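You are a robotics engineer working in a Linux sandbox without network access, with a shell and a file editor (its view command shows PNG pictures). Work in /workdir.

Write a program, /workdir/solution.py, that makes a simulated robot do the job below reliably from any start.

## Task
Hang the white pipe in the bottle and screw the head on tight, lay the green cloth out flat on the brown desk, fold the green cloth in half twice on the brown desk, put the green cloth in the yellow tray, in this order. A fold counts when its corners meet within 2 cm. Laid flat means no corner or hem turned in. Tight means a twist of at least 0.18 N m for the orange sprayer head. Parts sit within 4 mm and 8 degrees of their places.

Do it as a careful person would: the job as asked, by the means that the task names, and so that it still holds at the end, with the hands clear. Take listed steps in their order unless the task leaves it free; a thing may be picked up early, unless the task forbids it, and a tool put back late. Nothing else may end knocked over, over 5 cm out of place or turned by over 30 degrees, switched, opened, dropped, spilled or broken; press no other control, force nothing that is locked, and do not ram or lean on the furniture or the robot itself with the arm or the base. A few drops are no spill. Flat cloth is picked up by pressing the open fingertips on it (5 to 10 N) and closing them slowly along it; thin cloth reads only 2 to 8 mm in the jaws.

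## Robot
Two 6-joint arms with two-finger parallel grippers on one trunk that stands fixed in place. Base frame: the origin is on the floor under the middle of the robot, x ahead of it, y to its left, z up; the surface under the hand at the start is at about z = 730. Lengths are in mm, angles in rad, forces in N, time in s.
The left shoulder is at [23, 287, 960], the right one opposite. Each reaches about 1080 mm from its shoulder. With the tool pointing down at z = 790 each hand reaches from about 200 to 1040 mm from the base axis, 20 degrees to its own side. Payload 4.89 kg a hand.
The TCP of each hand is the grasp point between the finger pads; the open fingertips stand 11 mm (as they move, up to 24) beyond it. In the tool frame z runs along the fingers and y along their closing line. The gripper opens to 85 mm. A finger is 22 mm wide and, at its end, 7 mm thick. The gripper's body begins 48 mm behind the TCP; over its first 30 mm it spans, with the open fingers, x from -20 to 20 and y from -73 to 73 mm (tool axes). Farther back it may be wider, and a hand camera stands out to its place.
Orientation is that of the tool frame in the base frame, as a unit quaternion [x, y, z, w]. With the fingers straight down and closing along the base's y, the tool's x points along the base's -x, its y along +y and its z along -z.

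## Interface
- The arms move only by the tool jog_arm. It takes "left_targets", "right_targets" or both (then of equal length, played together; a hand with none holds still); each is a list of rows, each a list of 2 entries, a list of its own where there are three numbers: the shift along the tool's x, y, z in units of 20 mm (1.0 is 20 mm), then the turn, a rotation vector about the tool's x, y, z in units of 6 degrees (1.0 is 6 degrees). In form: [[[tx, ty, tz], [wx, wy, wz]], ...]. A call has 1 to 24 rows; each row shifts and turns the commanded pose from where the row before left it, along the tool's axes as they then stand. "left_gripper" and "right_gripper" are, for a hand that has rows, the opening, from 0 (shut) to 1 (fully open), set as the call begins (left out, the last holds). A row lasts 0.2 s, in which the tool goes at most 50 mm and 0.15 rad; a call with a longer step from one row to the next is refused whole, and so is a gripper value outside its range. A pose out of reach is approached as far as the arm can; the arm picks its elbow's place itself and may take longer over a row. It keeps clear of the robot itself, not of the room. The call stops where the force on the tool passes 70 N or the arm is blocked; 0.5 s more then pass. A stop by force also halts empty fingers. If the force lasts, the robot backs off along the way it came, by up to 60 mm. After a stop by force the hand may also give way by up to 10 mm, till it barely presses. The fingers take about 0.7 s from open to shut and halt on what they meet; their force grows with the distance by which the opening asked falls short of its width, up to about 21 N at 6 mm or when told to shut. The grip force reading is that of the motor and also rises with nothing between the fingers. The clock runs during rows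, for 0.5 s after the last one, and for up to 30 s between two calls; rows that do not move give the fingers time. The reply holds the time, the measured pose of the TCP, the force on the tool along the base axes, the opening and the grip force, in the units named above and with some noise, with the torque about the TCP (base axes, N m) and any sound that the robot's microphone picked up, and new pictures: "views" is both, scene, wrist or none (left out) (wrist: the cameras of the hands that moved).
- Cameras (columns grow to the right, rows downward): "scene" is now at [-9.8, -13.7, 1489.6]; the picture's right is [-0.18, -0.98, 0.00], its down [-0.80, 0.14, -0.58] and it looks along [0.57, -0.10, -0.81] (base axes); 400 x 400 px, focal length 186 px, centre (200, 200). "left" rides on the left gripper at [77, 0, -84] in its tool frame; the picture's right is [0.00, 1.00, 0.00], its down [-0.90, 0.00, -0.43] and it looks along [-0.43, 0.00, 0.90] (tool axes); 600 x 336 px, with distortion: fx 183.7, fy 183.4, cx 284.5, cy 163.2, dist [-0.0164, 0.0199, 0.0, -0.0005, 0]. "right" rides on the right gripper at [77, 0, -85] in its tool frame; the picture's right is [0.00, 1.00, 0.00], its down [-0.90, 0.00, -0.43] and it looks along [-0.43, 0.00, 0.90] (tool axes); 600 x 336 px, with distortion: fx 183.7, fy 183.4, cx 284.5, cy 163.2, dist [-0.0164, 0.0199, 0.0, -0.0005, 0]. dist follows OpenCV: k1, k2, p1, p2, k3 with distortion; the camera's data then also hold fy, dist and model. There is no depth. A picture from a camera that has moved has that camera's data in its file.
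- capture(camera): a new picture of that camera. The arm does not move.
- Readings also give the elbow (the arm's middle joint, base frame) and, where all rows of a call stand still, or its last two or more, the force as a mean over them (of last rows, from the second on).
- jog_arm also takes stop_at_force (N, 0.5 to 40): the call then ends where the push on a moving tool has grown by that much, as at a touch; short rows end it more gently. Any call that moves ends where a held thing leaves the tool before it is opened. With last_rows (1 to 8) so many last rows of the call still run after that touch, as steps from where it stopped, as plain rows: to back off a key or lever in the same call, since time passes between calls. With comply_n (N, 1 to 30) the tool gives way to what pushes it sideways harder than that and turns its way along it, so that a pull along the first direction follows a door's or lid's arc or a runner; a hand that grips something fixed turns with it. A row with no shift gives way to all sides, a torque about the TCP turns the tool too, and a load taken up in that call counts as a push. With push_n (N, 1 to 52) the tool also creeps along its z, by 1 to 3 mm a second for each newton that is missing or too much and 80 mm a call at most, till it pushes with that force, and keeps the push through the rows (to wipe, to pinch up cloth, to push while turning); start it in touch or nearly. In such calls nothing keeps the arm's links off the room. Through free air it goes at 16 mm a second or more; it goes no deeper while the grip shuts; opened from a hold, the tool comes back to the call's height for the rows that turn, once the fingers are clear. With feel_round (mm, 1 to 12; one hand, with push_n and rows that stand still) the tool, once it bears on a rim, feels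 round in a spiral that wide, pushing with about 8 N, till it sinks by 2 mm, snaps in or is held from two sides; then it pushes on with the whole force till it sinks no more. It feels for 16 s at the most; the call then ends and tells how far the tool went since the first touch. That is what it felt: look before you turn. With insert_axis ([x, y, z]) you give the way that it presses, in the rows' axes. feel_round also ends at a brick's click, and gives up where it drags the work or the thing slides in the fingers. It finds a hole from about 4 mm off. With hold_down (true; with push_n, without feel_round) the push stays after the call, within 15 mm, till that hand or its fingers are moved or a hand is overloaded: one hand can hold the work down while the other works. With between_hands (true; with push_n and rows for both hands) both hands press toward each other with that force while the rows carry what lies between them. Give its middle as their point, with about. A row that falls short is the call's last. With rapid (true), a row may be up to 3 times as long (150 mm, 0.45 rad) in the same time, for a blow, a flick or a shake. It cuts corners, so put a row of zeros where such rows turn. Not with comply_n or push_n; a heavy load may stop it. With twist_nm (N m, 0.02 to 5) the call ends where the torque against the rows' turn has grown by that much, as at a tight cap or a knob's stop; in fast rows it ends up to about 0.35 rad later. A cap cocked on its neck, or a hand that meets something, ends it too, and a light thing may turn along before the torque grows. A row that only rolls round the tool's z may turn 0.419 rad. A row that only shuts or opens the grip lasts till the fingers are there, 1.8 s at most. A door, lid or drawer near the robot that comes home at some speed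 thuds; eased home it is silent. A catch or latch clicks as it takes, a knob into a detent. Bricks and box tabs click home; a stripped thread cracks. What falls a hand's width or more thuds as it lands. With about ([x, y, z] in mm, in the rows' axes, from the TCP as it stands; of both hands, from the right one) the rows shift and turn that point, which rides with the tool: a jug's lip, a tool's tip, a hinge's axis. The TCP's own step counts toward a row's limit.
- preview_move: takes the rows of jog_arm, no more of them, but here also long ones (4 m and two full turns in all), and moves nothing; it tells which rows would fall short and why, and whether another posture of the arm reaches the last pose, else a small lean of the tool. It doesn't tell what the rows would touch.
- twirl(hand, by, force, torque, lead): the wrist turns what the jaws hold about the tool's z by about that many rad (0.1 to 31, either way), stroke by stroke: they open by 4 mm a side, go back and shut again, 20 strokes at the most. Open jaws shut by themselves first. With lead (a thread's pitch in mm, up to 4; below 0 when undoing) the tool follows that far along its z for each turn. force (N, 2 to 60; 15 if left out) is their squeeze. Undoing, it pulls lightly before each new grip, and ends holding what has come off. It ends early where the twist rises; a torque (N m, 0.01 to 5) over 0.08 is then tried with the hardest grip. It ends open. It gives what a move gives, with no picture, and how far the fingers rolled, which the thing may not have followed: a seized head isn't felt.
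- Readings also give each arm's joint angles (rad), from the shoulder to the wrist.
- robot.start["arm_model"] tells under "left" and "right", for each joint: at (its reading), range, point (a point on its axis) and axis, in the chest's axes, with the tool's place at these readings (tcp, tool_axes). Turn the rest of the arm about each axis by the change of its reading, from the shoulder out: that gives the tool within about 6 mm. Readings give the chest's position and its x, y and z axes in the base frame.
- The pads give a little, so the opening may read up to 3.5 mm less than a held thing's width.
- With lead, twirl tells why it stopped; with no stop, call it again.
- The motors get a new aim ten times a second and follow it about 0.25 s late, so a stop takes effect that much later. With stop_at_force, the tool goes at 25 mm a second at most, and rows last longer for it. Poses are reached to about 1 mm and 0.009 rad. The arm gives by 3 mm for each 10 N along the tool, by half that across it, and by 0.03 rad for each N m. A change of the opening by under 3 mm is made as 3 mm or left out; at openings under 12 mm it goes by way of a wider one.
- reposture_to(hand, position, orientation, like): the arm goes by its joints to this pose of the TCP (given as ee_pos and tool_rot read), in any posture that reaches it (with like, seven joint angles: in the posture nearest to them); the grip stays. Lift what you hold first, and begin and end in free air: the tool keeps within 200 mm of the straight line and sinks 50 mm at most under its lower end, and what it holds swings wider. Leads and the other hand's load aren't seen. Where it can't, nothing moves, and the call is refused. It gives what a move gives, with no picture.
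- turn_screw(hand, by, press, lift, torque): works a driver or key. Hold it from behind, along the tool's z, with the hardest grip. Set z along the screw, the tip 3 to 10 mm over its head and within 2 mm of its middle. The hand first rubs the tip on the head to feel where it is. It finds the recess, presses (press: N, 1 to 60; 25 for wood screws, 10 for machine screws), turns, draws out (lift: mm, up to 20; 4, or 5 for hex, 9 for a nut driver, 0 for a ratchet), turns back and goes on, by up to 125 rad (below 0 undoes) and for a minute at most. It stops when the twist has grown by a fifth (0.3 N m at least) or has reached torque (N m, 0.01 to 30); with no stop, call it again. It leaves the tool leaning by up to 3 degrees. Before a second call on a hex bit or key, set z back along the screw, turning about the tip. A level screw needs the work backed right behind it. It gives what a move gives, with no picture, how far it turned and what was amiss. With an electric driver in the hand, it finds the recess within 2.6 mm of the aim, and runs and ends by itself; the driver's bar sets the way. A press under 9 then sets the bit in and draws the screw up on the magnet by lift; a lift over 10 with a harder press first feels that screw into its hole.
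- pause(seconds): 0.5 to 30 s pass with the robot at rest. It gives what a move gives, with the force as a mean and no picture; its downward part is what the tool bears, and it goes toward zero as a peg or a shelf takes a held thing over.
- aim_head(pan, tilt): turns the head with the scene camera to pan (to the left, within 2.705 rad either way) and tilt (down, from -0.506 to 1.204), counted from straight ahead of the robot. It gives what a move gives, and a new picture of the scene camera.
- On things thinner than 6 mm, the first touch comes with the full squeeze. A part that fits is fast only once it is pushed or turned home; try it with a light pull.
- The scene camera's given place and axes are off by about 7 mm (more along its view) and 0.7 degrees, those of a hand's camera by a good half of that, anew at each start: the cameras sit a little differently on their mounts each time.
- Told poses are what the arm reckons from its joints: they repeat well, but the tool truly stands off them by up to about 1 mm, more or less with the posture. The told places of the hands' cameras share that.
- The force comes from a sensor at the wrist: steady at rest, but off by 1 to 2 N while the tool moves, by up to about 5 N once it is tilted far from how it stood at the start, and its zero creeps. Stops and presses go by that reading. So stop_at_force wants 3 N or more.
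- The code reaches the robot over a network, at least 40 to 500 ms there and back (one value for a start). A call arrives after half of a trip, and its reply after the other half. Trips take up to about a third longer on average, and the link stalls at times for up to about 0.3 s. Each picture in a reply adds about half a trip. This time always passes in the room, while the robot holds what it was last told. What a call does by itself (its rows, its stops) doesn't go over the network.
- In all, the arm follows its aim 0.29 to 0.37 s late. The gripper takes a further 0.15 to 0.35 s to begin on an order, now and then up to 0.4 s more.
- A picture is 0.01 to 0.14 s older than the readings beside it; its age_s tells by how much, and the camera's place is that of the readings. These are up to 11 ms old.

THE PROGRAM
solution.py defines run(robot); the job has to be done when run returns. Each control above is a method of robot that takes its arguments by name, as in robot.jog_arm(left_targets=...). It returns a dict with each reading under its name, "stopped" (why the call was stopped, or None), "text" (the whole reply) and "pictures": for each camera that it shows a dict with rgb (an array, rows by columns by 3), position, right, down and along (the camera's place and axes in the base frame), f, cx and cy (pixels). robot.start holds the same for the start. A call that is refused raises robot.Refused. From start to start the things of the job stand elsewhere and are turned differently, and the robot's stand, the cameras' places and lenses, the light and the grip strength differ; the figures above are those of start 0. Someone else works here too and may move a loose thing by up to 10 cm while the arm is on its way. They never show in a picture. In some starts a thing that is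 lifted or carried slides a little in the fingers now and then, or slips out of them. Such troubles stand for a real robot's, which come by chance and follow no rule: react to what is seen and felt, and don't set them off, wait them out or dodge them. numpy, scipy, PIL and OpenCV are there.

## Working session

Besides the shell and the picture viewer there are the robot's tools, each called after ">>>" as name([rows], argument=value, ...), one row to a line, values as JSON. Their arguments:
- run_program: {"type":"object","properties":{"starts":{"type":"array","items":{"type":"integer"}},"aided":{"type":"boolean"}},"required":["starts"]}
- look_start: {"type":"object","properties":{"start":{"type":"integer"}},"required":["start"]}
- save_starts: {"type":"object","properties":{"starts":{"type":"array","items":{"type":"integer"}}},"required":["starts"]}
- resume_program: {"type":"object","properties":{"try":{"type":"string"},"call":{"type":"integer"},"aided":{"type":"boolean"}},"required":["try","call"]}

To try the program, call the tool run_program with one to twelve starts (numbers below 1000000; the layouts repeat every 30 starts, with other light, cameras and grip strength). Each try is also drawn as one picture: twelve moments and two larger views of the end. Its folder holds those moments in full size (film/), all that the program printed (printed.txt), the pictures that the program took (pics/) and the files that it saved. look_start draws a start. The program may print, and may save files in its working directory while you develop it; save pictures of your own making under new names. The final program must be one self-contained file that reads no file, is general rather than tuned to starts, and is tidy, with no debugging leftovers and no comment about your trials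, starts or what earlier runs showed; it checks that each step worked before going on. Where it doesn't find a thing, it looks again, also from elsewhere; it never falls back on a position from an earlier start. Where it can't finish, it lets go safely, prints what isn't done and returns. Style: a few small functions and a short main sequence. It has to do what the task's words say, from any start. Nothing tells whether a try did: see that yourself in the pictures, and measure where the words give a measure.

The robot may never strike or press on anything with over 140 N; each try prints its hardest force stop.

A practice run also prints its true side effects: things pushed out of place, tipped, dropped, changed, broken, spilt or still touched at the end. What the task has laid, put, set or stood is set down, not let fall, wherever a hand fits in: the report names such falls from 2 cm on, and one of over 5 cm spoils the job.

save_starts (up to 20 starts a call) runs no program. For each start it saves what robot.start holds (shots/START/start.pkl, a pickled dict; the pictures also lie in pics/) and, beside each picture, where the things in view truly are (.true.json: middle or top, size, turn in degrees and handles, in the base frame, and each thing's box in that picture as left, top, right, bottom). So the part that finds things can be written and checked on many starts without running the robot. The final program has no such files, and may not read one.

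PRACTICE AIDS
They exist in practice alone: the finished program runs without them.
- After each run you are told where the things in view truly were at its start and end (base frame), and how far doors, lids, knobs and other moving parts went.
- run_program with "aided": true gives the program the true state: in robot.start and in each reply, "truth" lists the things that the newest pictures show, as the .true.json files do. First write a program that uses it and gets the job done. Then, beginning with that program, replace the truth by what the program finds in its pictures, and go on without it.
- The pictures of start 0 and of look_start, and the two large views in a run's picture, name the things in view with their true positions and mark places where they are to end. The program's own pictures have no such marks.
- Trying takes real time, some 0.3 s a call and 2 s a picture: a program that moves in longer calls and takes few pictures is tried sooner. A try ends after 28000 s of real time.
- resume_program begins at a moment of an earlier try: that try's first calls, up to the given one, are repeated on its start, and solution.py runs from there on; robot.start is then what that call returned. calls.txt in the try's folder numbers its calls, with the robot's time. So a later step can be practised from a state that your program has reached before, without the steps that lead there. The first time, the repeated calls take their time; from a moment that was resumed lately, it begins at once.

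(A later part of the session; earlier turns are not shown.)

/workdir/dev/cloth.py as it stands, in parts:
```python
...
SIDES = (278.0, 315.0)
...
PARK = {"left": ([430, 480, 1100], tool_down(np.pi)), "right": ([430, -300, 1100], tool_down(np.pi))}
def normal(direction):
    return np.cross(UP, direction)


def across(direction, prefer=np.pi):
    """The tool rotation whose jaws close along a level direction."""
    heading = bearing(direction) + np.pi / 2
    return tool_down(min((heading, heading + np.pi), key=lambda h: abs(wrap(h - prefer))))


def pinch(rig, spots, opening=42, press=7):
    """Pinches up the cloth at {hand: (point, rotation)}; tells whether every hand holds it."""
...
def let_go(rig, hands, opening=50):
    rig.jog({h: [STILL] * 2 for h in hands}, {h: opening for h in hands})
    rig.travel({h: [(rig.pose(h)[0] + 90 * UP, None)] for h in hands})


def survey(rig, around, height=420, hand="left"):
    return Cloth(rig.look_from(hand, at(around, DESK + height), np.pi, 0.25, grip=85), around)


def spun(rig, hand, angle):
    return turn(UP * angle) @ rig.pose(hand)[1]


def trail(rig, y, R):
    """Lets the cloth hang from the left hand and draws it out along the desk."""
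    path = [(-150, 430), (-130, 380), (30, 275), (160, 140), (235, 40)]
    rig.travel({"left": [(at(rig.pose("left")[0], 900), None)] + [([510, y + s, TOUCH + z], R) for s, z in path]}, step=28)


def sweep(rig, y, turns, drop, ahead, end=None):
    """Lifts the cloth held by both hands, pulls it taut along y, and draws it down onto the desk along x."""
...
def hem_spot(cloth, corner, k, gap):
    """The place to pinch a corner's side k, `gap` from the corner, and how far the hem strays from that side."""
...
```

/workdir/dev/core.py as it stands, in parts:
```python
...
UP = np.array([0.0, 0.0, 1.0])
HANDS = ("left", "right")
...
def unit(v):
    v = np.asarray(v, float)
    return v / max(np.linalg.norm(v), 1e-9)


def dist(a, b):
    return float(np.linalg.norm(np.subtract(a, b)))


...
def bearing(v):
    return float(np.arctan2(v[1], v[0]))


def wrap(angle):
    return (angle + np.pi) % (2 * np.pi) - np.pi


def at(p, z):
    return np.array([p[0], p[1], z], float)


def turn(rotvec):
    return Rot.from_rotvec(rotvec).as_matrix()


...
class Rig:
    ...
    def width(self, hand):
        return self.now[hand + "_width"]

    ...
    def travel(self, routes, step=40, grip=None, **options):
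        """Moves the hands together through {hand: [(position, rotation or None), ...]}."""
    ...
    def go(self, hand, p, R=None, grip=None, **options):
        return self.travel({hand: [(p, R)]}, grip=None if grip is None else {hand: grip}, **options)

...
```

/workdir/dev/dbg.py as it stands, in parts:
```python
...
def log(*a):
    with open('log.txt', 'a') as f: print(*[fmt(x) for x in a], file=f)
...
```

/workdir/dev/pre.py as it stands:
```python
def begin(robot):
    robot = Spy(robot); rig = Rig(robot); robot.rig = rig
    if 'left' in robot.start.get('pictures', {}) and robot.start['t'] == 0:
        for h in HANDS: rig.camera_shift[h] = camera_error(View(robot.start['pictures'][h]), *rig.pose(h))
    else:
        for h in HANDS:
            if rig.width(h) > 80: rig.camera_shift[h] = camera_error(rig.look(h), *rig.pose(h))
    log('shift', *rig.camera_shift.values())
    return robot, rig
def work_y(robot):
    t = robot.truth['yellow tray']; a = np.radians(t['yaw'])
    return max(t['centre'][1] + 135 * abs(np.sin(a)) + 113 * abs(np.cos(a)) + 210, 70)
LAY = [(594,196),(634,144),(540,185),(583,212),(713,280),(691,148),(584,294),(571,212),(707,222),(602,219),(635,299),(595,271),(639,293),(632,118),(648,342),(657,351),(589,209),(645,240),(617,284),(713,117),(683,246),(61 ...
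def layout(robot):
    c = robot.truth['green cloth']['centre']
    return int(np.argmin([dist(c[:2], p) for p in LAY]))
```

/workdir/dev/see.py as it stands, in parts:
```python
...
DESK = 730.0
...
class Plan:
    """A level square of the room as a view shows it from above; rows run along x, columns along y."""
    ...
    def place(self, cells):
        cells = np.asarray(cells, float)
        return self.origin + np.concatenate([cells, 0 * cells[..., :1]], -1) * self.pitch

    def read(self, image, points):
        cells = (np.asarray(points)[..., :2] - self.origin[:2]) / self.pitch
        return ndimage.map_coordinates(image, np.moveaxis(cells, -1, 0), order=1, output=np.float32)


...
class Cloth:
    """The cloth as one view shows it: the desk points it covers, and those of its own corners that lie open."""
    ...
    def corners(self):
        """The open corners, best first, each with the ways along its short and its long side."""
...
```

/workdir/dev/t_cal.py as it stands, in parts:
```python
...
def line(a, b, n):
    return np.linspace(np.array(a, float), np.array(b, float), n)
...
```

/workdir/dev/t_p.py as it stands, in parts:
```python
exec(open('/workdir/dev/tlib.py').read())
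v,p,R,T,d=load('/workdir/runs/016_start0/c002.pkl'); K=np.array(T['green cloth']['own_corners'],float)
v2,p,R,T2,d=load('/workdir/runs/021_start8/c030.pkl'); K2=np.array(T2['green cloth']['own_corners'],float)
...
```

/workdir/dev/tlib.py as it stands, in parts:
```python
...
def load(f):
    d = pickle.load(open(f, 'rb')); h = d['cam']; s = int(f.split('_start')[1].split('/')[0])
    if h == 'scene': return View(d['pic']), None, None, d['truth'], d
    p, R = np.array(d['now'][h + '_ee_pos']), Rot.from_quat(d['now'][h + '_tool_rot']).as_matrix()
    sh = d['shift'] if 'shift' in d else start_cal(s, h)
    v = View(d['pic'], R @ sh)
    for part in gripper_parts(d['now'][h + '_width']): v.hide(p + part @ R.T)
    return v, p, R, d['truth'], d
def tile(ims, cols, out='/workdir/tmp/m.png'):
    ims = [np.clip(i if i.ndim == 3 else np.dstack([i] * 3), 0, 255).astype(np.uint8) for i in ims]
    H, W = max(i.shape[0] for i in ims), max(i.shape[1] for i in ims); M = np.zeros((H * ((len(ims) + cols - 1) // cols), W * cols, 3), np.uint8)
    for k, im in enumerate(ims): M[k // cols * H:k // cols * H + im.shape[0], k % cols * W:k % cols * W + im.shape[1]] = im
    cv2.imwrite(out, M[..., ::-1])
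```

```bash
cd /workdir/dev && cat seq.py top.py sheet.py tlib.py mk.sh lg.sh; ls /workdir; python3 seq.py 022 | cut -c1-400
```

```text
#!/usr/bin/env python3
"""seq.py run: per start, the sequence of surveys and sweeps"""
import sys,glob,re
for r in sorted(glob.glob(f'/workdir/runs/{sys.argv[1]}_start*'), key=lambda r: int(r.split('start')[1])):
    out=[];op='';ok=''
    for l in open(r+'/log.txt'):
        m=re.search(r'cloth \[\[.*\]\] ([0-9.]+) top',l)
        if m: op=m.group(1)[-2:] if m.group(1)[0]=='0' else '100'
        if 'capture' in l and 'survey' in l: out.append('%s:%s'%(l.split()[0],op))
        m=re.search(r"^#\d+ t\d+ pinch\S* \{[^}]*gripper': 0.0\}",l)
        if m and 'push_n' not in l: out.append('p('+','.join('%s/%s'%w for w in re.findall(r' w([0-9.]+) g(\d+)',l))+')')
        if 'span' in l: out.append(('D' if 'diag' in l else 'S')+l.split('span')[1].split()[0].split('.')[0])
        if 'left the tool' in l: out.append('SLIP')
        if 'out of reach' in l: out.append('REACH')
        if 'blocked' in l or 'its limit' in l: out.append('HIT')
        if l.startswith('!'): out.append(l[1:].strip())
    print(r.split('start')[1]+':',' '.join(out))
#!/usr/bin/env python3
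"""top.py cols pitch half pkls: top views centred on the true cloth"""
exec(open('/workdir/dev/tlib.py').read())
cols,pitch,half=int(sys.argv[1]),float(sys.argv[2]),float(sys.argv[3]); ims=[]
for f in sys.argv[4:]:
    if not f.endswith('.pkl'): r,s,n=f.split('/'); f=f'/workdir/runs/{r}_start{s}/c{int(n):03d}.pkl'
    v,p,R,T,d=load(f); c=T.get('green cloth'); ctr=np.array(c['centre'] if c else v.eye,float)
    P=Plan(v,ctr,half,732,pitch)
    im=np.ascontiguousarray(np.clip(P.rgb[::-1, ::-1] * 125 / max(np.median(P.rgb[P.seen]), 30), 0, 255).astype(np.uint8))
    for i,k in enumerate(c['own_corners'] if c else []):
        q=v.on_plane(v.pixels([k]),732)[0]
        u=(int((ctr[1]+half-q[1])/pitch),int((ctr[0]+half-q[0])/pitch)); cv2.circle(im,u,2,(255,0,0),-1); cv2.putText(im,'%d:%d'%(i,k[2]-730),(u[0]+3,u[1]-3),0,.4,(255,255,0))
    cv2.putText(im,f.split('runs/')[1].replace('_start','/')[:-4]+(' %.2f top %d'%(c['lies_open'],c['top_z']-730) if c else ''),(2,12),0,.4,(255,255,255)); ims.append(im)
tile(ims,cols)
#!/usr/bin/env python3
"""sheet.py run cols pitch half [who-substring] [starts]: top views of the survey captures, one row per start"""
exec(open('/workdir/dev/tlib.py').read())
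run, cols, pitch, half = sys.argv[1], int(sys.argv[2]), float(sys.argv[3]), float(sys.argv[4]); key = sys.argv[5] if len(sys.argv) > 5 else 'survey'
ims = []
for r in sorted(glob.glob(f'/workdir/runs/{run}_start*'), key=lambda r: int(r.split('start')[1])):
    if len(sys.argv) > 6 and r.split('start')[1] not in sys.argv[6].split(','): continue
    row = []
    for f in sorted(glob.glob(r + '/c*.pkl')):
        d = pickle.load(open(f, 'rb'))
        if key not in d['who'] or d['cam'] == 'scene': continue
        v, p, R, T, d = load(f); c = T.get('green cloth')
        ctr = np.array(c['centre'] if c else v.eye, float); P = Plan(v, ctr, half, 731, pitch)
        im = np.ascontiguousarray(np.clip(P.rgb[::-1, ::-1] * 115 / max(np.median(P.rgb[P.seen]), 30), 0, 255).astype(np.uint8))
        for i, k in enumerate(c['own_corners'] if c else []):
            u = (int((ctr[1] + half - k[1]) / pitch), int((ctr[0] + half - k[0]) / pitch))
            cv2.circle(im, u, 2, (255, 0, 0), -1); cv2.putText(im, str(i), (u[0] + 3, u[1] - 3), 0, .35, (255, 255, 0))
        cv2.putText(im, r.split('start')[1] + '/' + f[-7:-4] + (' %.2f' % c['lies_open'] if c else ''), (2, 10), 0, .35, (255, 255, 255)); row.append(im)
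    if cols > 0: ims += (row + [np.zeros((1, 1, 3))] * cols)[:cols] if len(row) <= cols else row[-cols:]
    else: ims += row
tile(ims, int(os.environ.get('W', abs(cols))))
import pickle, glob, copy, sys, os
exec(open('/workdir/dev/core.py').read()); exec(open('/workdir/dev/see.py').read())
np.set_printoptions(precision=1, suppress=True, linewidth=170)
_cal = {}
def start_cal(s, h):
    if (s, h) not in _cal:
        d = pickle.load(open(f'/workdir/shots/{s}/start.pkl', 'rb'))
        _cal[s, h] = camera_error(View(d['pictures'][h]), np.array(d[h + '_ee_pos']), Rot.from_quat(d[h + '_tool_rot']).as_matrix())
    return _cal[s, h]
def load(f):
    d = pickle.load(open(f, 'rb')); h = d['cam']; s = int(f.split('_start')[1].split('/')[0])
    if h == 'scene': return View(d['pic']), None, None, d['truth'], d
    p, R = np.array(d['now'][h + '_ee_pos']), Rot.from_quat(d['now'][h + '_tool_rot']).as_matrix()
    sh = d['shift'] if 'shift' in d else start_cal(s, h)
    v = View(d['pic'], R @ sh)
    for part in gripper_parts(d['now'][h + '_width']): v.hide(p + part @ R.T)
    return v, p, R, d['truth'], d
def tile(ims, cols, out='/workdir/tmp/m.png'):
    ims = [np.clip(i if i.ndim == 3 else np.dstack([i] * 3), 0, 255).astype(np.uint8) for i in ims]
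    H, W = max(i.shape[0] for i in ims), max(i.shape[1] for i in ims); M = np.zeros((H * ((len(ims) + cols - 1) // cols), W * cols, 3), np.uint8)
    for k, im in enumerate(ims): M[k // cols * H:k // cols * H + im.shape[0], k % cols * W:k % cols * W + im.shape[1]] = im
    cv2.imwrite(out, M[..., ::-1])
#!/bin/bash
cd /workdir/dev; cat "$@" > ../solution.py; python3 -m py_compile ../solution.py
#!/bin/bash
# lg.sh run start 'sed range' : compact log
grep -v -e capture -e "look_from" /workdir/runs/$1_start$2/log.txt | sed -e 's/= bottle.*cloth/= cloth/' -e "s/{'[^}]*}//" -e 's/stopped in row.*as was asked[^a-z].*/STOP/' -e '/^#/s/Tz[-0-9.]* //g' -e '/^#/s/\.[0-9]\([],]\)/\1/g' -e 's/, /,/g' -e 's/^ *//' | cut -c1-${C:-170} | sed -n "${3:-p}"
__pycache__
dev
pics
runs
shots
solution.py
start0
tmp
0: #2:19 p(2.8/5) #12:55 p(1.5/21) #22:45 p(2.0/18) #32:42 p(3.5/5) #42:36 p(3.2/6) #52:43 p(2.8/20) #62:38 p(2.8/3) #72:40
1: #2:22 p(0.9/37) #12:40 p(2.3/17) #22:41 p(2.0/37) #32:41 p(2.3/5) #42:35 p(2.9/5) #52:39 p(5.2/25) #62:27 p(2.0/37) #72:34
2: #2:27 p(2.9/34) #12:47 p(1.9/34) #22:39 p(2.6/35) #32:64 p(2.6/35,9.9/35) S300 #45:97 p(2.6/35,2.6/35) S276 #58:90
3: #2:23 p(2.3/33) #12:57 p(2.3/32) #22:49 p(3.1/32) #32:55 p(2.3/33,2.7/20) S238 #45:96 p(8.4/33,2.3/32) S258 #58:92
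5: #2:23 p(2.4/7) #12:53 p(2.4/24) #22:37 p(3.5/8) #32:41 p(4.0/3) #42:42 SLIP p(2.9/24,3.2/24) S325 #55:50 p(2.4/24) #66:38 p(3.2/4) #76:42
7: #2:23 p(2.9/6) #12:45 p(2.9/24) #22:39 p(2.2/11) #32:32 p(2.5/3) #42:42 p(2.2/24) #52:43 p(2.5/24) #62:38 p(2.2/23) #72:67
8: #2:21 p(2.0/30) #12:51 p(2.3/30,2.3/29) S285 #26:83 p(1.6/30,2.0/30) S289 #39:90
10: #2:25 p(2.4/31) #12:44 p(3.2/5,2.4/30) S325 #26:74 p(2.4/31,2.4/31) S284 #39:89
```

```bash
cd /workdir/dev && cat > e22.py <<'EOF'
def show(cs): log('corners', *[np.r_[c.fit * 100, c.place[:2], np.cross(*c.sides)[2]].round().astype(int) for c in cs])
def TK(robot): return np.array(robot.truth['green cloth']['own_corners'])
def which(robot, p): return int(np.argmin(np.linalg.norm(TK(robot)[:, :2] - p[:2], axis=1)))

def take_tip(rig, cloth):
    tip, inward = cloth.tip(unit([.4, 1, 0]))
    spot = tip + 20 * inward
    for c in cloth.corners()[:2]:
        if c.fit > 0.6 and dist(c.place, tip) < 40:
            inward = unit(sum(c.sides)); spot = c.place + 25 * inward; log('! clean')
    if pinch(rig, {'left': (spot, across(inward))}):
        return inward

def unfurl(rig, y, cloth, V):
    inward = take_tip(rig, cloth)
    if inward is None: return
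    R0 = rig.pose('left')[1]
    facing = lambda d: turn(UP * wrap(bearing(d) - bearing(inward))) @ R0
    for d in (-Y, unit(-Y + 2 * X), unit(-Y - 2 * X)):
        trail(rig, y + 30, facing(d))
        if rig.width('left') < .4: return
        cloth = survey(rig, [510, y - 40, 0], 330, 'right')
        cs = [c for c in cloth.corners() if dist(c.place[:2], rig.pose('left')[0][:2]) > 240]; show(cs)
        options = [(hem_spot(cloth, c, k, 70), c, k) for c in cs if c.fit > 0.5 for k in (0, 1)]
        options = sorted([o for o in options if o[0][1] < 14 and dist(o[0][0][:2], rig.pose('left')[0][:2]) > 200], key=lambda o: o[0][1])
        if options: break
        rig.go('right', *PARK['right'])
    if options:
        (p, stray), c, k = options[0]; e, n = c.sides[k], c.sides[1 - k]; log('! hem%d/%d' % (which(rig.robot, c.place), k))
        p = p + 4 * n
        spin = wrap(bearing(Y) - bearing(n + 0.5 * e)); ahead = np.sign((turn(UP * spin) @ e)[0])
    else:
        tip, n = cloth.tip(-Y); e = normal(n); p = tip + 45 * n; spin = wrap(bearing(Y) - bearing(n)); ahead = 1; log('! tip')
    if not pinch(rig, {'right': (p, across(e))}): return
    log('diag span', sweep(rig, y, {'left': facing(-Y), 'right': spun(rig, 'right', spin)}, 240, ahead, 540 + ahead * 140))
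    let_go(rig, ['right'])
    if rig.width('left') < .4: return
    cloth = survey(rig, [540, y - 50, 0], 380, 'right')
    A = at(rig.pose('left')[0], DESK); cs = cloth.corners(); show(cs)
    options = [(c, k) for c in cs if c.fit > 0.45 for k in (0, 1) if c.sides[k] @ unit(A - c.place) > 0.85 and -80 < dist(A, c.place) - SIDES[k] < 5]
    if not options: return log('! noB')
    c, k = options[0]; e, n = c.sides[k], c.sides[1 - k]; log('! B%d/%d' % (which(rig.robot, c.place), k))
    if not pinch(rig, {'right': (c.place + 19 * e + 18 * n, across(n))}): return
    spin = wrap(bearing(Y) - bearing(e)); ahead = -np.sign((turn(UP * spin) @ n)[0])
    log('span', sweep(rig, y, {'left': facing(-Y - ahead * X), 'right': spun(rig, 'right', spin)}, SIDES[1 - k] - 12, ahead), 'k', k, 'ahead', ahead)

def repair(rig, P, d, depth, V):
    spot = P + (depth + 25) * d
    R = across(d if V == 0 else normal(d))
    if pinch(rig, {'left': (spot, R)}):
        lean = lambda a: turn(np.cross(UP, d * a)) @ R
        pose = lambda s, z, a: (at(spot + s * d, DESK + z) - 25 * lean(a)[:, 2], lean(a))
        rig.travel({'left': [pose(15, 60, 0), pose(15, depth + 40, 0.7), pose(45, 30, 0.7), pose(25, 12, 0.3), pose(0, 4, 0)]}, step=15)
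    let_go(rig, ['left'])

def run(robot):
    robot, rig = begin(robot); y = work_y(robot); V = layout(robot) % 2; log('! V%d' % V)
    cloth = survey(rig, np.array(robot.truth['green cloth']['centre']), 280); unfurls = 0
    for n in range(5):
        show(cloth.corners())
        if robot.truth['green cloth']['lies_open'] < 0.8:
            if unfurls == 2: break
            unfurls += 1
            unfurl(rig, y, cloth, V)
            let_go(rig, HANDS); rig.go('right', *PARK['right'])
        else:
            box = np.column_stack([cv2.boxPoints(cv2.minAreaRect(cloth.hull)), [DESK] * 4]); K = TK(robot)
            gaps = [np.linalg.norm(K[:, :2] - P[:2], axis=1).min() for P in box]; i = int(np.argmax(gaps))
            log('! gaps', [int(g) for g in gaps], 'at', which(robot, box[i]))
            if gaps[i] < 22: break
            repair(rig, box[i], unit(unit(box[i - 1] - box[i]) + unit(box[i - 3] - box[i])), max(gaps[i], 40), V)
        cloth = survey(rig, [510, y, 0], 440)
EOF
./mk.sh core.py see.py cloth.py dbg.py pre.py e22.py
```

```text
(no output)
```

>>> run_program(starts=[0,1,2,3,4,5,6,7,8,9,10,11], aided=true)

```text
start 0: the program ran to its end; ended at 88 s after 33 calls; force stops 0; side effects: none; picture: runs/029_start0/film.png
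truly, at the start (base frame, mm): small bottle middle [513.0, -252.0, 809.0], turned 88.0 degrees; suction pipe middle [563.0, -395.0, 741.0], turned 88.0 degrees; orange sprayer head middle [613.0, -270.0, 764.0], turned 88.0 degrees; green cloth middle [594.0, 196.0, 753.0], its own corners [[619.0, 189.0, 734.0], [629.0, 97.0, 747.0], [576.0, 127.0, 737.0], [641.0, 296.0, 732.0]], 19% lying open; brown desk top [613.0, -95.0, 730.0], turned -90.0 degrees; round tray top [566.0, -333.0, 734.0], turned 88.0 degrees; yellow tray middle [566.0, -333.0, 756.0], turned 88.0 degrees
truly, at the end (base frame, mm): small bottle middle [513.0, -252.0, 809.0], turned 88.0 degrees; suction pipe middle [563.0, -395.0, 741.0], turned 88.0 degrees; orange sprayer head middle [613.0, -270.0, 764.0], turned 88.0 degrees; green cloth middle [606.0, 88.0, 732.0], its own corners [[459.0, 231.0, 732.0], [450.0, -38.0, 737.0], [751.0, -59.0, 731.0], [753.0, 208.0, 733.0]], 96% lying open; brown desk top [613.0, -95.0, 730.0], turned -90.0 degrees; round tray top [566.0, -333.0, 734.0], turned 88.0 degrees; yellow tray middle [566.0, -333.0, 756.0], turned 88.0 degrees

start 1: the program ran to its end; ended at 261 s after 90 calls; force stops 0; side effects: none; picture: runs/029_start1/film.png
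truly, at the start (base frame, mm): small bottle middle [596.0, -223.0, 809.0], turned 64.0 degrees; suction pipe middle [582.0, -373.0, 741.0], turned 64.0 degrees; orange sprayer head middle [679.0, -281.0, 764.0], turned 64.0 degrees; green cloth middle [634.0, 144.0, 752.0], its own corners [[660.0, 129.0, 731.0], [658.0, 44.0, 746.0], [577.0, 119.0, 761.0], [695.0, 241.0, 732.0]], 22% lying open; brown desk top [713.0, -145.0, 730.0], turned -90.0 degrees; round tray top [610.0, -319.0, 734.0], turned 64.0 degrees; yellow tray middle [610.0, -319.0, 756.0], turned 64.0 degrees
truly, at the end (base frame, mm): small bottle middle [596.0, -223.0, 809.0], turned 64.0 degrees; suction pipe middle [582.0, -373.0, 741.0], turned 64.0 degrees; orange sprayer head middle [679.0, -281.0, 764.0], turned 64.0 degrees; green cloth middle [423.0, 92.0, 734.0], its own corners [[563.0, -61.0, 731.0], [571.0, 211.0, 744.0], [267.0, 213.0, 723.0], [276.0, 26.0, 744.0]], 87% lying open; brown desk top [713.0, -145.0, 730.0], turned -90.0 degrees; round tray top [610.0, -319.0, 734.0], turned 64.0 degrees; yellow tray middle [610.0, -319.0, 756.0], turned 64.0 degrees

start 2: the program ran to its end; ended at 167 s after 60 calls; force stops 0; side effects: none; picture: runs/029_start2/film.png
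truly, at the start (base frame, mm): small bottle middle [401.0, -266.0, 809.0], turned 163.0 degrees; suction pipe middle [552.0, -256.0, 741.0], turned 163.0 degrees; orange sprayer head middle [446.0, -175.0, 764.0], turned 163.0 degrees; green cloth middle [540.0, 185.0, 749.0], its own corners [[590.0, 203.0, 732.0], [637.0, 119.0, 758.0], [498.0, 191.0, 731.0], [552.0, 293.0, 738.0]], 27% lying open; brown desk top [613.0, -45.0, 730.0], turned -90.0 degrees; round tray top [494.0, -237.0, 734.0], turned 163.0 degrees; yellow tray middle [494.0, -237.0, 756.0], turned 163.0 degrees
truly, at the end (base frame, mm): small bottle middle [401.0, -266.0, 809.0], turned 163.0 degrees; suction pipe middle [552.0, -256.0, 741.0], turned 163.0 degrees; orange sprayer head middle [446.0, -175.0, 764.0], turned 163.0 degrees; green cloth middle [612.0, 125.0, 735.0], its own corners [[683.0, 24.0, 731.0], [490.0, 0.0, 731.0], [510.0, 294.0, 731.0], [703.0, 223.0, 731.0]], 74% lying open; brown desk top [613.0, -45.0, 730.0], turned -90.0 degrees; round tray top [494.0, -237.0, 734.0], turned 163.0 degrees; yellow tray middle [494.0, -237.0, 756.0], turned 163.0 degrees

start 3: the program ran to its end; ended at 183 s after 69 calls; force stops 0; side effects: none; picture: runs/029_start3/film.png
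truly, at the start (base frame, mm): small bottle middle [558.0, -317.0, 809.0], turned 136.0 degrees; suction pipe middle [698.0, -375.0, 741.0], turned 136.0 degrees; orange sprayer head middle [639.0, -255.0, 764.0], turned 136.0 degrees; green cloth middle [583.0, 212.0, 752.0], its own corners [[627.0, 196.0, 731.0], [616.0, 111.0, 741.0], [529.0, 259.0, 733.0], [650.0, 283.0, 731.0]], 23% lying open; brown desk top [663.0, -95.0, 730.0], turned -90.0 degrees; round tray top [654.0, -332.0, 734.0], turned 136.0 degrees; yellow tray middle [654.0, -332.0, 756.0], turned 136.0 degrees
truly, at the end (base frame, mm): small bottle middle [558.0, -317.0, 809.0], turned 136.0 degrees; suction pipe middle [698.0, -375.0, 741.0], turned 136.0 degrees; orange sprayer head middle [639.0, -255.0, 764.0], turned 136.0 degrees; green cloth middle [699.0, 120.0, 732.0], its own corners [[822.0, -42.0, 731.0], [547.0, -12.0, 731.0], [604.0, 296.0, 738.0], [821.0, 159.0, 731.0]], 88% lying open; brown desk top [663.0, -95.0, 730.0], turned -90.0 degrees; round tray top [654.0, -332.0, 734.0], turned 136.0 degrees; yellow tray middle [654.0, -332.0, 756.0], turned 136.0 degrees

start 4: the program ran to its end; ended at 227 s after 72 calls; force stops 0; side effects: none; picture: runs/029_start4/film.png
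truly, at the start (base frame, mm): small bottle middle [617.0, -131.0, 809.0], turned 142.0 degrees; suction pipe middle [762.0, -175.0, 741.0], turned 142.0 degrees; orange sprayer head middle [690.0, -62.0, 764.0], turned 142.0 degrees; green cloth middle [713.0, 280.0, 752.0], its own corners [[749.0, 276.0, 732.0], [725.0, 177.0, 756.0], [671.0, 238.0, 731.0], [751.0, 386.0, 732.0]], 20% lying open; brown desk top [713.0, 5.0, 730.0], turned -90.0 degrees; round tray top [714.0, -137.0, 734.0], turned 142.0 degrees; yellow tray middle [714.0, -137.0, 756.0], turned 142.0 degrees
truly, at the end (base frame, mm): small bottle middle [617.0, -131.0, 809.0], turned 142.0 degrees; suction pipe middle [762.0, -175.0, 741.0], turned 142.0 degrees; orange sprayer head middle [690.0, -62.0, 764.0], turned 142.0 degrees; green cloth middle [636.0, 239.0, 735.0], its own corners [[668.0, 125.0, 732.0], [577.0, 81.0, 731.0], [499.0, 306.0, 731.0], [705.0, 392.0, 731.0]], 62% lying open; brown desk top [713.0, 5.0, 730.0], turned -90.0 degrees; round tray top [714.0, -137.0, 734.0], turned 142.0 degrees

start 5: the program ran to its end; ended at 106 s after 41 calls; force stops 0; side effects: none; picture: runs/029_start5/film.png
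truly, at the start (base frame, mm): small bottle middle [686.0, -351.0, 809.0], turned -155.0 degrees; suction pipe middle [792.0, -243.0, 741.0], turned -155.0 degrees; orange sprayer head middle [658.0, -254.0, 764.0], turned -155.0 degrees; green cloth middle [691.0, 148.0, 754.0], its own corners [[717.0, 156.0, 735.0], [756.0, 76.0, 739.0], [649.0, 138.0, 787.0], [696.0, 270.0, 731.0]], 23% lying open; brown desk top [713.0, -145.0, 730.0], turned -90.0 degrees; round tray top [736.0, -268.0, 734.0], turned -155.0 degrees; yellow tray middle [736.0, -268.0, 756.0], turned -155.0 degrees
truly, at the end (base frame, mm): small bottle middle [686.0, -351.0, 809.0], turned -155.0 degrees; suction pipe middle [792.0, -243.0, 741.0], turned -155.0 degrees; orange sprayer head middle [658.0, -254.0, 764.0], turned -155.0 degrees; green cloth middle [432.0, 137.0, 732.0], its own corners [[314.0, -36.0, 731.0], [587.0, 2.0, 733.0], [543.0, 311.0, 731.0], [279.0, 273.0, 736.0]], 97% lying open; brown desk top [713.0, -145.0, 730.0], turned -90.0 degrees; round tray top [736.0, -268.0, 734.0], turned -155.0 degrees

start 6: the program ran to its end; ended at 183 s after 65 calls; force stops 0; side effects: none; picture: runs/029_start6/film.png
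truly, at the start (base frame, mm): small bottle middle [437.0, -352.0, 809.0], turned -162.0 degrees; suction pipe middle [555.0, -257.0, 741.0], turned -162.0 degrees; orange sprayer head middle [421.0, -253.0, 764.0], turned -162.0 degrees; green cloth middle [584.0, 294.0, 752.0], its own corners [[612.0, 296.0, 731.0], [642.0, 221.0, 745.0], [592.0, 204.0, 731.0], [602.0, 397.0, 731.0]], 20% lying open; brown desk top [613.0, -45.0, 730.0], turned -90.0 degrees; round tray top [496.0, -275.0, 734.0], turned -162.0 degrees; yellow tray middle [496.0, -275.0, 756.0], turned -162.0 degrees
truly, at the end (base frame, mm): small bottle middle [437.0, -352.0, 809.0], turned -162.0 degrees; suction pipe middle [555.0, -257.0, 741.0], turned -162.0 degrees; orange sprayer head middle [421.0, -253.0, 764.0], turned -162.0 degrees; green cloth middle [361.0, 154.0, 737.0], its own corners [[271.0, 6.0, 731.0], [504.0, 51.0, 731.0], [374.0, 326.0, 731.0], [316.0, 221.0, 741.0]], 60% lying open; brown desk top [613.0, -45.0, 730.0], turned -90.0 degrees; round tray top [496.0, -275.0, 734.0], turned -162.0 degrees; yellow tray middle [496.0, -275.0, 756.0], turned -162.0 degrees

start 7: the program ran to its end; ended at 93 s after 33 calls; force stops 0; side effects: none; picture: runs/029_start7/film.png
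truly, at the start (base frame, mm): small bottle middle [754.0, -464.0, 809.0], turned -93.0 degrees; suction pipe middle [706.0, -320.0, 741.0], turned -93.0 degrees; orange sprayer head middle [654.0, -444.0, 764.0], turned -93.0 degrees; green cloth middle [571.0, 212.0, 749.0], its own corners [[601.0, 203.0, 731.0], [627.0, 126.0, 739.0], [527.0, 196.0, 766.0], [609.0, 335.0, 732.0]], 23% lying open; brown desk top [663.0, -45.0, 730.0], turned -90.0 degrees; round tray top [702.0, -382.0, 734.0], turned -93.0 degrees; yellow tray middle [702.0, -382.0, 756.0], turned -93.0 degrees
truly, at the end (base frame, mm): small bottle middle [754.0, -464.0, 809.0], turned -93.0 degrees; suction pipe middle [706.0, -320.0, 741.0], turned -93.0 degrees; orange sprayer head middle [654.0, -444.0, 764.0], turned -93.0 degrees; green cloth middle [448.0, 83.0, 731.0], its own corners [[327.0, -77.0, 742.0], [591.0, -64.0, 731.0], [577.0, 245.0, 731.0], [314.0, 220.0, 731.0]], 97% lying open; brown desk top [663.0, -45.0, 730.0], turned -90.0 degrees; round tray top [702.0, -382.0, 734.0], turned -93.0 degrees

start 8: the program ran to its end; ended at 225 s after 83 calls; force stops 0; side effects: none; picture: runs/029_start8/film.png
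truly, at the start (base frame, mm): small bottle middle [666.0, -435.0, 809.0], turned -93.0 degrees; suction pipe middle [618.0, -291.0, 741.0], turned -93.0 degrees; orange sprayer head middle [567.0, -415.0, 764.0], turned -93.0 degrees; green cloth middle [707.0, 222.0, 753.0], its own corners [[738.0, 220.0, 731.0], [760.0, 141.0, 742.0], [659.0, 180.0, 755.0], [739.0, 330.0, 732.0]], 21% lying open; brown desk top [713.0, -45.0, 730.0], turned -90.0 degrees; round tray top [615.0, -352.0, 734.0], turned -93.0 degrees; yellow tray middle [615.0, -352.0, 756.0], turned -93.0 degrees
truly, at the end (base frame, mm): small bottle middle [666.0, -435.0, 809.0], turned -93.0 degrees; suction pipe middle [618.0, -291.0, 741.0], turned -93.0 degrees; orange sprayer head middle [567.0, -415.0, 764.0], turned -93.0 degrees; green cloth middle [648.0, 15.0, 740.0], its own corners [[759.0, 101.0, 731.0], [530.0, 83.0, 731.0], [670.0, -142.0, 731.0], [703.0, -36.0, 731.0]], 53% lying open; brown desk top [713.0, -45.0, 730.0], turned -90.0 degrees; round tray top [615.0, -352.0, 734.0], turned -93.0 degrees; yellow tray middle [615.0, -352.0, 756.0], turned -93.0 degrees

start 9: the program ran to its end; ended at 88 s after 33 calls; force stops 0; side effects: none; picture: runs/029_start9/film.png
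truly, at the start (base frame, mm): small bottle middle [610.0, -424.0, 809.0], turned 165.0 degrees; suction pipe middle [761.0, -408.0, 741.0], turned 165.0 degrees; orange sprayer head middle [650.0, -331.0, 764.0], turned 165.0 degrees; green cloth middle [602.0, 219.0, 749.0], its own corners [[633.0, 225.0, 731.0], [660.0, 147.0, 740.0], [547.0, 193.0, 748.0], [613.0, 328.0, 731.0]], 22% lying open; brown desk top [613.0, -45.0, 730.0], turned -90.0 degrees; round tray top [701.0, -391.0, 734.0], turned 165.0 degrees; yellow tray middle [701.0, -391.0, 756.0], turned 165.0 degrees
truly, at the end (base frame, mm): small bottle middle [610.0, -424.0, 809.0], turned 165.0 degrees; suction pipe middle [761.0, -408.0, 741.0], turned 165.0 degrees; orange sprayer head middle [650.0, -331.0, 764.0], turned 165.0 degrees; green cloth middle [437.0, 76.0, 731.0], its own corners [[310.0, -86.0, 731.0], [576.0, -74.0, 731.0], [570.0, 234.0, 731.0], [303.0, 220.0, 731.0]], 99% lying open; brown desk top [613.0, -45.0, 730.0], turned -90.0 degrees; round tray top [701.0, -391.0, 734.0], turned 165.0 degrees

start 10: the program ran to its end; ended at 302 s after 101 calls; force stops 0; side effects: none; picture: runs/029_start10/film.png
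truly, at the start (base frame, mm): small bottle middle [440.0, -398.0, 809.0], turned 150.0 degrees; suction pipe middle [590.0, -422.0, 741.0], turned 150.0 degrees; orange sprayer head middle [504.0, -319.0, 764.0], turned 150.0 degrees; green cloth middle [635.0, 299.0, 753.0], its own corners [[689.0, 287.0, 731.0], [678.0, 206.0, 761.0], [588.0, 329.0, 731.0], [693.0, 385.0, 735.0]], 25% lying open; brown desk top [663.0, 5.0, 730.0], turned -90.0 degrees; round tray top [537.0, -391.0, 734.0], turned 150.0 degrees; yellow tray middle [537.0, -391.0, 756.0], turned 150.0 degrees
truly, at the end (base frame, mm): small bottle middle [440.0, -398.0, 809.0], turned 150.0 degrees; suction pipe middle [590.0, -422.0, 741.0], turned 150.0 degrees; orange sprayer head middle [504.0, -319.0, 764.0], turned 150.0 degrees; green cloth middle [464.0, 95.0, 733.0], its own corners [[606.0, -56.0, 731.0], [337.0, -54.0, 740.0], [334.0, 255.0, 734.0], [526.0, 158.0, 738.0]], 87% lying open; brown desk top [663.0, 5.0, 730.0], turned -90.0 degrees; round tray top [537.0, -391.0, 734.0], turned 150.0 degrees; yellow tray middle [537.0, -391.0, 756.0], turned 150.0 degrees

start 11: the program ran to its end; ended at 93 s after 33 calls; force stops 0; side effects: none; picture: runs/029_start11/film.png
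truly, at the start (base frame, mm): small bottle middle [690.0, -290.0, 809.0], turned -34.0 degrees; suction pipe middle [542.0, -256.0, 741.0], turned -34.0 degrees; orange sprayer head middle [622.0, -364.0, 764.0], turned -34.0 degrees; green cloth middle [595.0, 271.0, 751.0], its own corners [[631.0, 279.0, 733.0], [664.0, 188.0, 757.0], [587.0, 191.0, 731.0], [611.0, 375.0, 732.0]], 21% lying open; brown desk top [663.0, 5.0, 730.0], turned -90.0 degrees; round tray top [593.0, -291.0, 734.0], turned -34.0 degrees; yellow tray middle [593.0, -291.0, 756.0], turned -34.0 degrees
truly, at the end (base frame, mm): small bottle middle [690.0, -290.0, 809.0], turned -34.0 degrees; suction pipe middle [542.0, -256.0, 741.0], turned -34.0 degrees; orange sprayer head middle [622.0, -364.0, 764.0], turned -34.0 degrees; green cloth middle [604.0, 98.0, 731.0], its own corners [[464.0, 237.0, 746.0], [444.0, -30.0, 733.0], [754.0, -45.0, 731.0], [755.0, 220.0, 732.0]], 98% lying open; brown desk top [663.0, 5.0, 730.0], turned -90.0 degrees; round tray top [593.0, -291.0, 734.0], turned -34.0 degrees; yellow tray middle [593.0, -291.0, 756.0], turned -34.0 degrees
```

```bash
cd /workdir/dev; python3 seq.py 029 | cut -c1-600; python3 sheet.py 029 4 2.4 250 survey 0,1,2,3,4,5
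```

```text
0: V0 #2:19 p(2.5/16) #10:38 hem1/0 p(4.5/21) D251 #21:72 B2/0 p(2.5/21) S224 #33:96 gaps [5, 2, 16, 5] at 3
1: V1 #2:22 p(0.9/37) #10:37 hem1/1 p(2.0/37) D317 #21:65 B0/1 p(1.7/36) S265 #33:50 p(2.3/12) #41:38 hem0/0 p(2.9/4) D308 #52:61 B3/0 p(2.3/37) S222 #64:93 gaps [35, 13, 6, 10] at 2 p(2.3/9) #73:84 gaps [8, 27, 9, 20] at 3 p(0.0/30) #81:86 gaps [7, 40, 8, 12] at 3 p(1.7/37) #90:87
2: V0 #2:27 p(2.9/35) #10:43 hem1/0 p(2.6/36) D352 #21:31 noB #26:31 p(3.8/14) #34:47 #39:35 #44:37 hem1/0 p(2.6/35) D235 #55:74 noB #60:74
3: V1 #2:23 p(2.1/33) #10:49 hem1/0 p(2.7/8) D324 #21:59 B0/1 p(2.3/33) S294 #33:87 gaps [3, 4, 32, 16] at 3 p(1.7/8) #42:91 gaps [3, 4, 35, 15] at 3 p(1.7/33) #51:93 gaps [0, 33, 70, 6] at 3 p(2.1/5) #60:94 gaps [1, 50, 85, 7] at 3 p(1.3/33) #69:88
4: V0 #2:20 clean p(3.6/2) #10:40 #15:42 hem1/0 p(2.8/8) D295 #26:61 B0/1 p(2.4/22) S264 #38:61 p(3.2/21) #46:36 hem1/1 REACH p(1.6/6) REACH D249 #60:58 B0/1 p(2.0/22) S246 #72:62
5: V1 #2:23 p(2.4/24) #10:42 hem1/1 p(3.2/7) D233 #21:39 B0/1 p(1.6/24) S271 #33:96 gaps [25, 4, 2, 3] at 3 p(0.0/0) #41:97 gaps [11, 3, 4, 4] at 3
6: V0 #2:20 clean p(1.9/22) #10:48 #15:41 hem1/1 p(2.4/22) D290 #26:75 B0/1 p(2.4/22) S274 #38:89 gaps [50, 3, 3, 15] at 3 p(2.4/22) #47:82 gaps [82, 17, 3, 8] at 3 p(3.5/22) #56:59 clean p(0.0/17) SLIP #65:60
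7: V1 #2:23 p(2.9/5) #10:51 hem1/1 p(2.5/21) D316 #21:71 B0/1 p(2.5/24) S268 #33:97 gaps [18, 9, 2, 7] at 3
8: V0 #2:21 p(1.6/30) #10:29 hem0/1 p(3.1/30) D193 #21:48 B2/0 p(2.3/30) S217 #33:92 gaps [5, 2, 102, 3] at 3 p(2.3/3) #42:52 clean p(2.0/29) #50:45 hem2/0 p(2.0/30) D301 #61:58 B3/1 p(2.3/30) S284 #73:88 gaps [27, 3, 106, 9] at 3 p(2.0/30) #83:53
9: V1 #2:22 clean p(2.4/28) #10:50 hem1/1 p(2.1/28) D337 #21:72 B0/1 p(2.4/27) S275 #33:99 gaps [5, 2, 4, 1] at 3
10: V0 #2:25 p(2.4/31) #10:41 hem0/0 p(2.4/31) D329 #21:43 B0/1 p(2.8/11) S277 #33:85 gaps [5, 2, 70, 5] at 3 p(2.0/30) #42:78 p(2.4/6) #50:42 #55:31 #60:41 hem0/0 p(2.4/30) D374 #71:50 B1/1 p(2.8/31) S290 #83:90 gaps [18, 3, 63, 4] at 3 p(2.4/31) #92:82 gaps [8, 6, 71, 3] at 3 p(2.4/31) #101:87
11: V1 #2:21 clean p(2.4/22) #10:43 hem1/0 p(2.4/22) D253 #21:82 B2/0 p(2.4/23) S229 #33:98 gaps [3, 6, 12, 16] at 0
```

View /workdir/tmp/m.png

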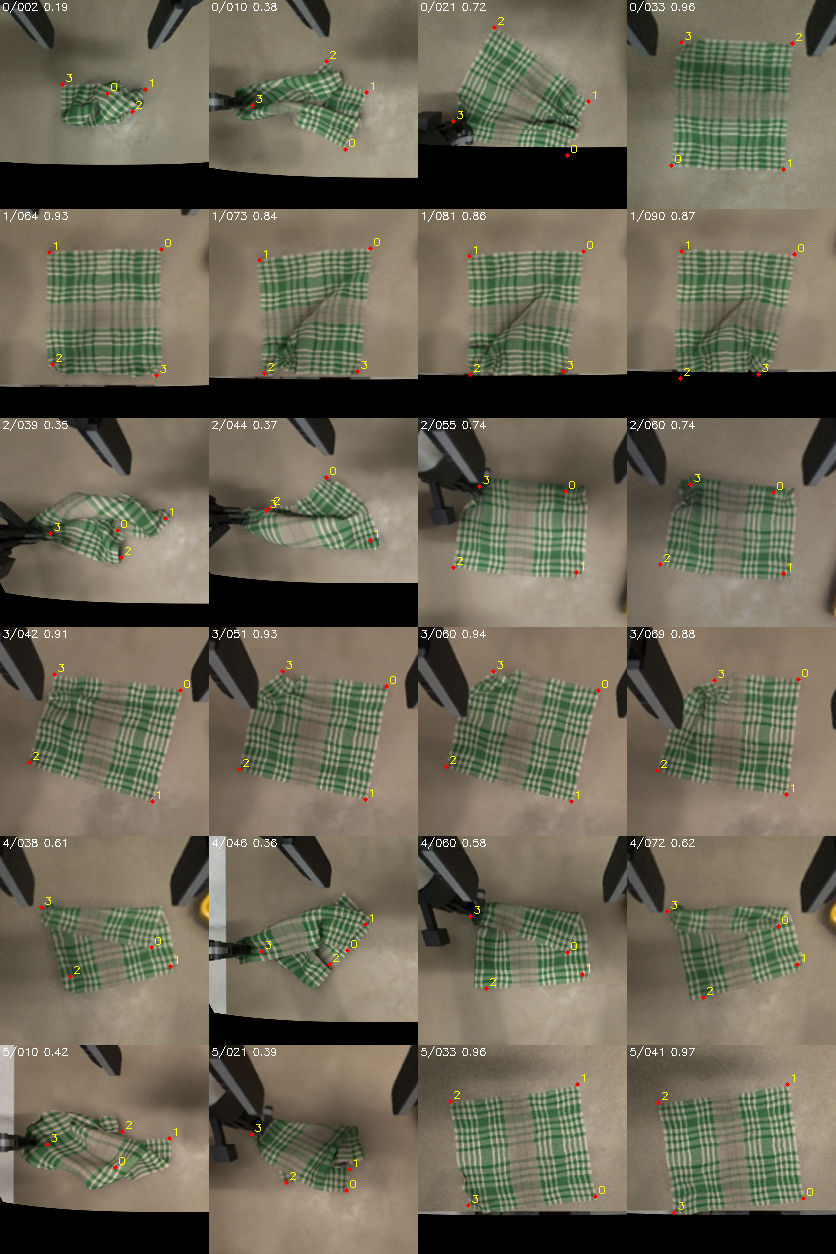

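```bash
cd /workdir/dev && python3 top.py 4 1.9 230 029/1/2 029/1/10 029/1/21 029/1/33 029/3/2 029/3/10 029/3/21 029/3/33 029/4/2 029/4/15 029/4/26 029/4/38 029/6/2 029/6/15 029/6/26 029/6/38 029/8/2 029/8/10 029/8/21 029/8/33 029/10/2 029/10/10 029/10/21 029/10/33
```

```text
(no output)
```

View /workdir/tmp/m.png

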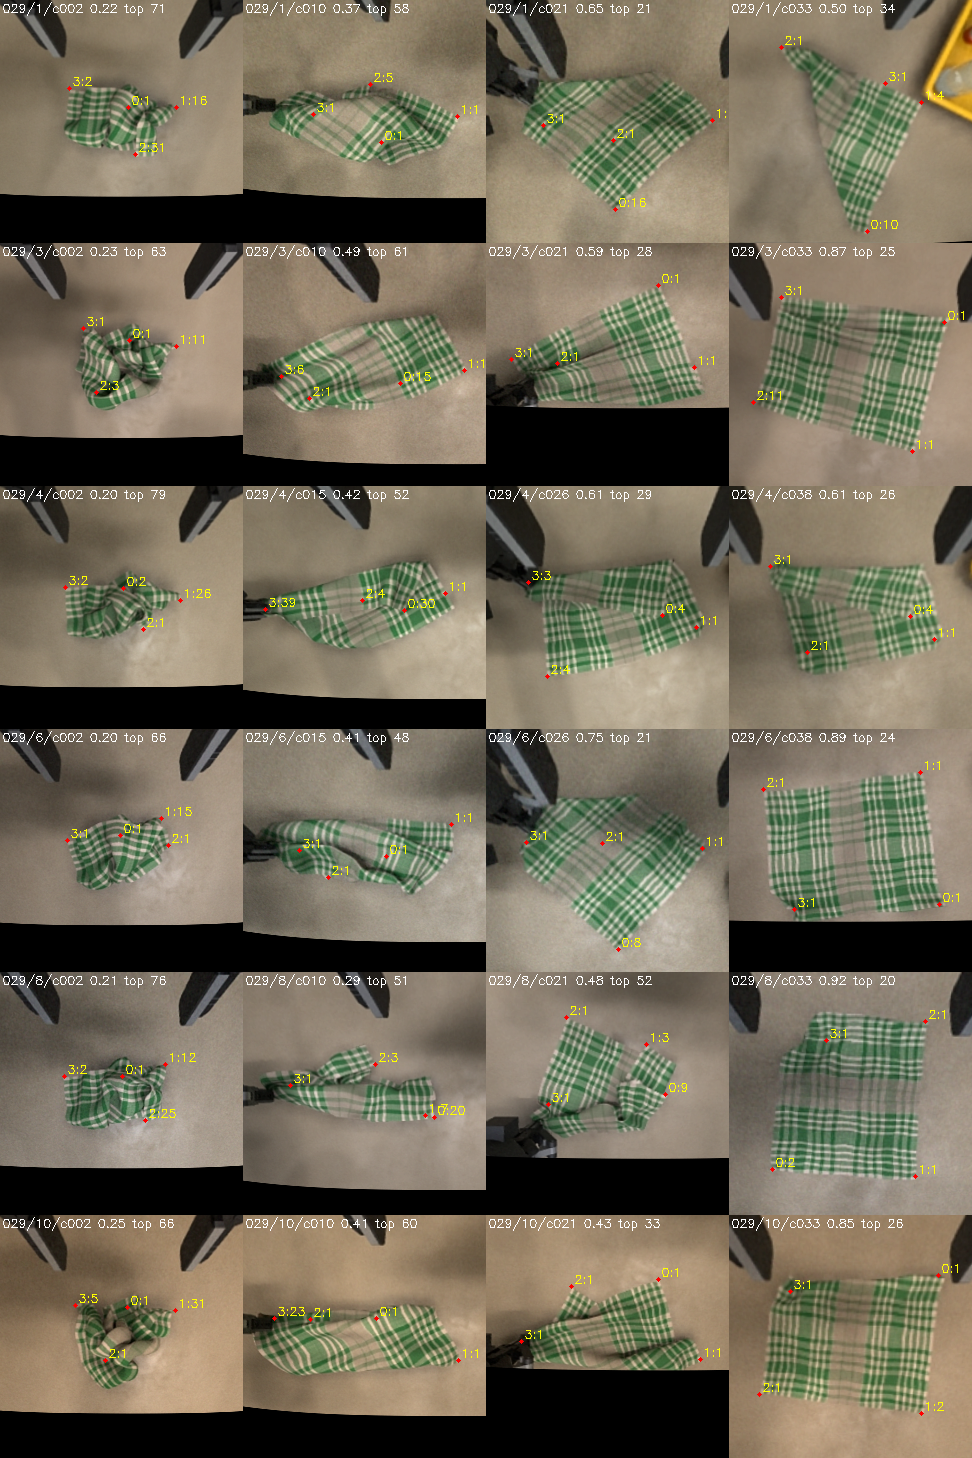

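```bash
cd /workdir/dev && cat > t_first.py <<'EOF'
exec(open('/workdir/dev/tlib.py').read())
import re
ims=[]
for s in range(12):
    r=f'/workdir/runs/029_start{s}'
    v,p,R,T,d=load(r+'/c002.pkl'); K=np.array(T['green cloth']['own_corners']); c=Cloth(v,T['green cloth']['centre'])
    l=[l for l in open(r+'/log.txt') if 'push_n' in l][0]; P=np.array(eval(re.search(r' l (\[.*?\])',l).group(1)))
    cs=c.corners(); print(s,'pinch-corner3',(P-K[3])[:2], [(round(k.fit,2),int(dist(k.place[:2],K[3][:2]))) for k in cs])
    ctr=K[3]+[-25,-35,0]; half=85; pitch=.7
    Q=Plan(v,ctr,half,732,pitch); im=np.ascontiguousarray(np.clip(Q.rgb[::-1, ::-1] * 125 / np.median(Q.rgb[Q.seen]), 0, 255).astype(np.uint8))
    px=lambda q:(int((ctr[1]+half-q[1])/pitch),int((ctr[0]+half-q[0])/pitch))
    m=(c.plan.read(c.mask.astype(np.float32),Q.points)[::-1,::-1]>.5).astype(np.uint8)
    cv2.drawContours(im,cv2.findContours(m,cv2.RETR_EXTERNAL,cv2.CHAIN_APPROX_NONE)[0],-1,(0,255,255),1)
    cv2.circle(im,px(K[3]),3,(255,0,0),-1); cv2.circle(im,px(P),4,(255,255,0),-1)
    for k in cs[:2]:
        for sd in k.sides: cv2.line(im,px(k.place),px(k.place+30*sd),(255,0,255),1)
    cv2.putText(im,str(s),(2,12),0,.5,(255,255,255)); ims.append(im)
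tile(ims,4)
EOF
python3 t_first.py
```

```text
0 pinch-corner3 [-23.3 -18.5] [(0.54, 6), (0.39, 167), (0.36, 97), (0.32, 141)]
1 pinch-corner3 [-28.6 -18.3] [(0.46, 207), (0.38, 114), (0.37, 201), (0.37, 4), (0.33, 107)]
2 pinch-corner3 [-17.  -20.6] [(0.47, 167), (0.41, 118), (0.34, 199), (0.3, 8)]
3 pinch-corner3 [-24.7 -14.6] [(0.38, 77), (0.37, 7)]
4 pinch-corner3 [-17.2 -15.4] [(0.68, 5), (0.42, 211), (0.33, 87)]
5 pinch-corner3 [ -9.5 -28.8] [(0.47, 194), (0.43, 117), (0.34, 6), (0.31, 212)]
6 pinch-corner3 [ -6.9 -30. ] [(0.61, 89), (0.61, 5), (0.41, 122), (0.35, 195)]
7 pinch-corner3 [-20.9 -22.8] [(0.61, 212), (0.47, 7), (0.41, 117), (0.35, 221)]
8 pinch-corner3 [-21.8 -21. ] [(0.48, 8), (0.4, 196), (0.38, 199)]
9 pinch-corner3 [ -9.5 -22. ] [(0.62, 1), (0.47, 198), (0.35, 99), (0.33, 90)]
10 pinch-corner3 [-16.  -21.4] [(0.57, 174), (0.42, 115), (0.41, 182), (0.37, 114), (0.36, 177), (0.33, 189)]
11 pinch-corner3 [-17.8 -18.3] [(0.63, 7), (0.4, 96), (0.33, 195), (0.32, 148)]
```

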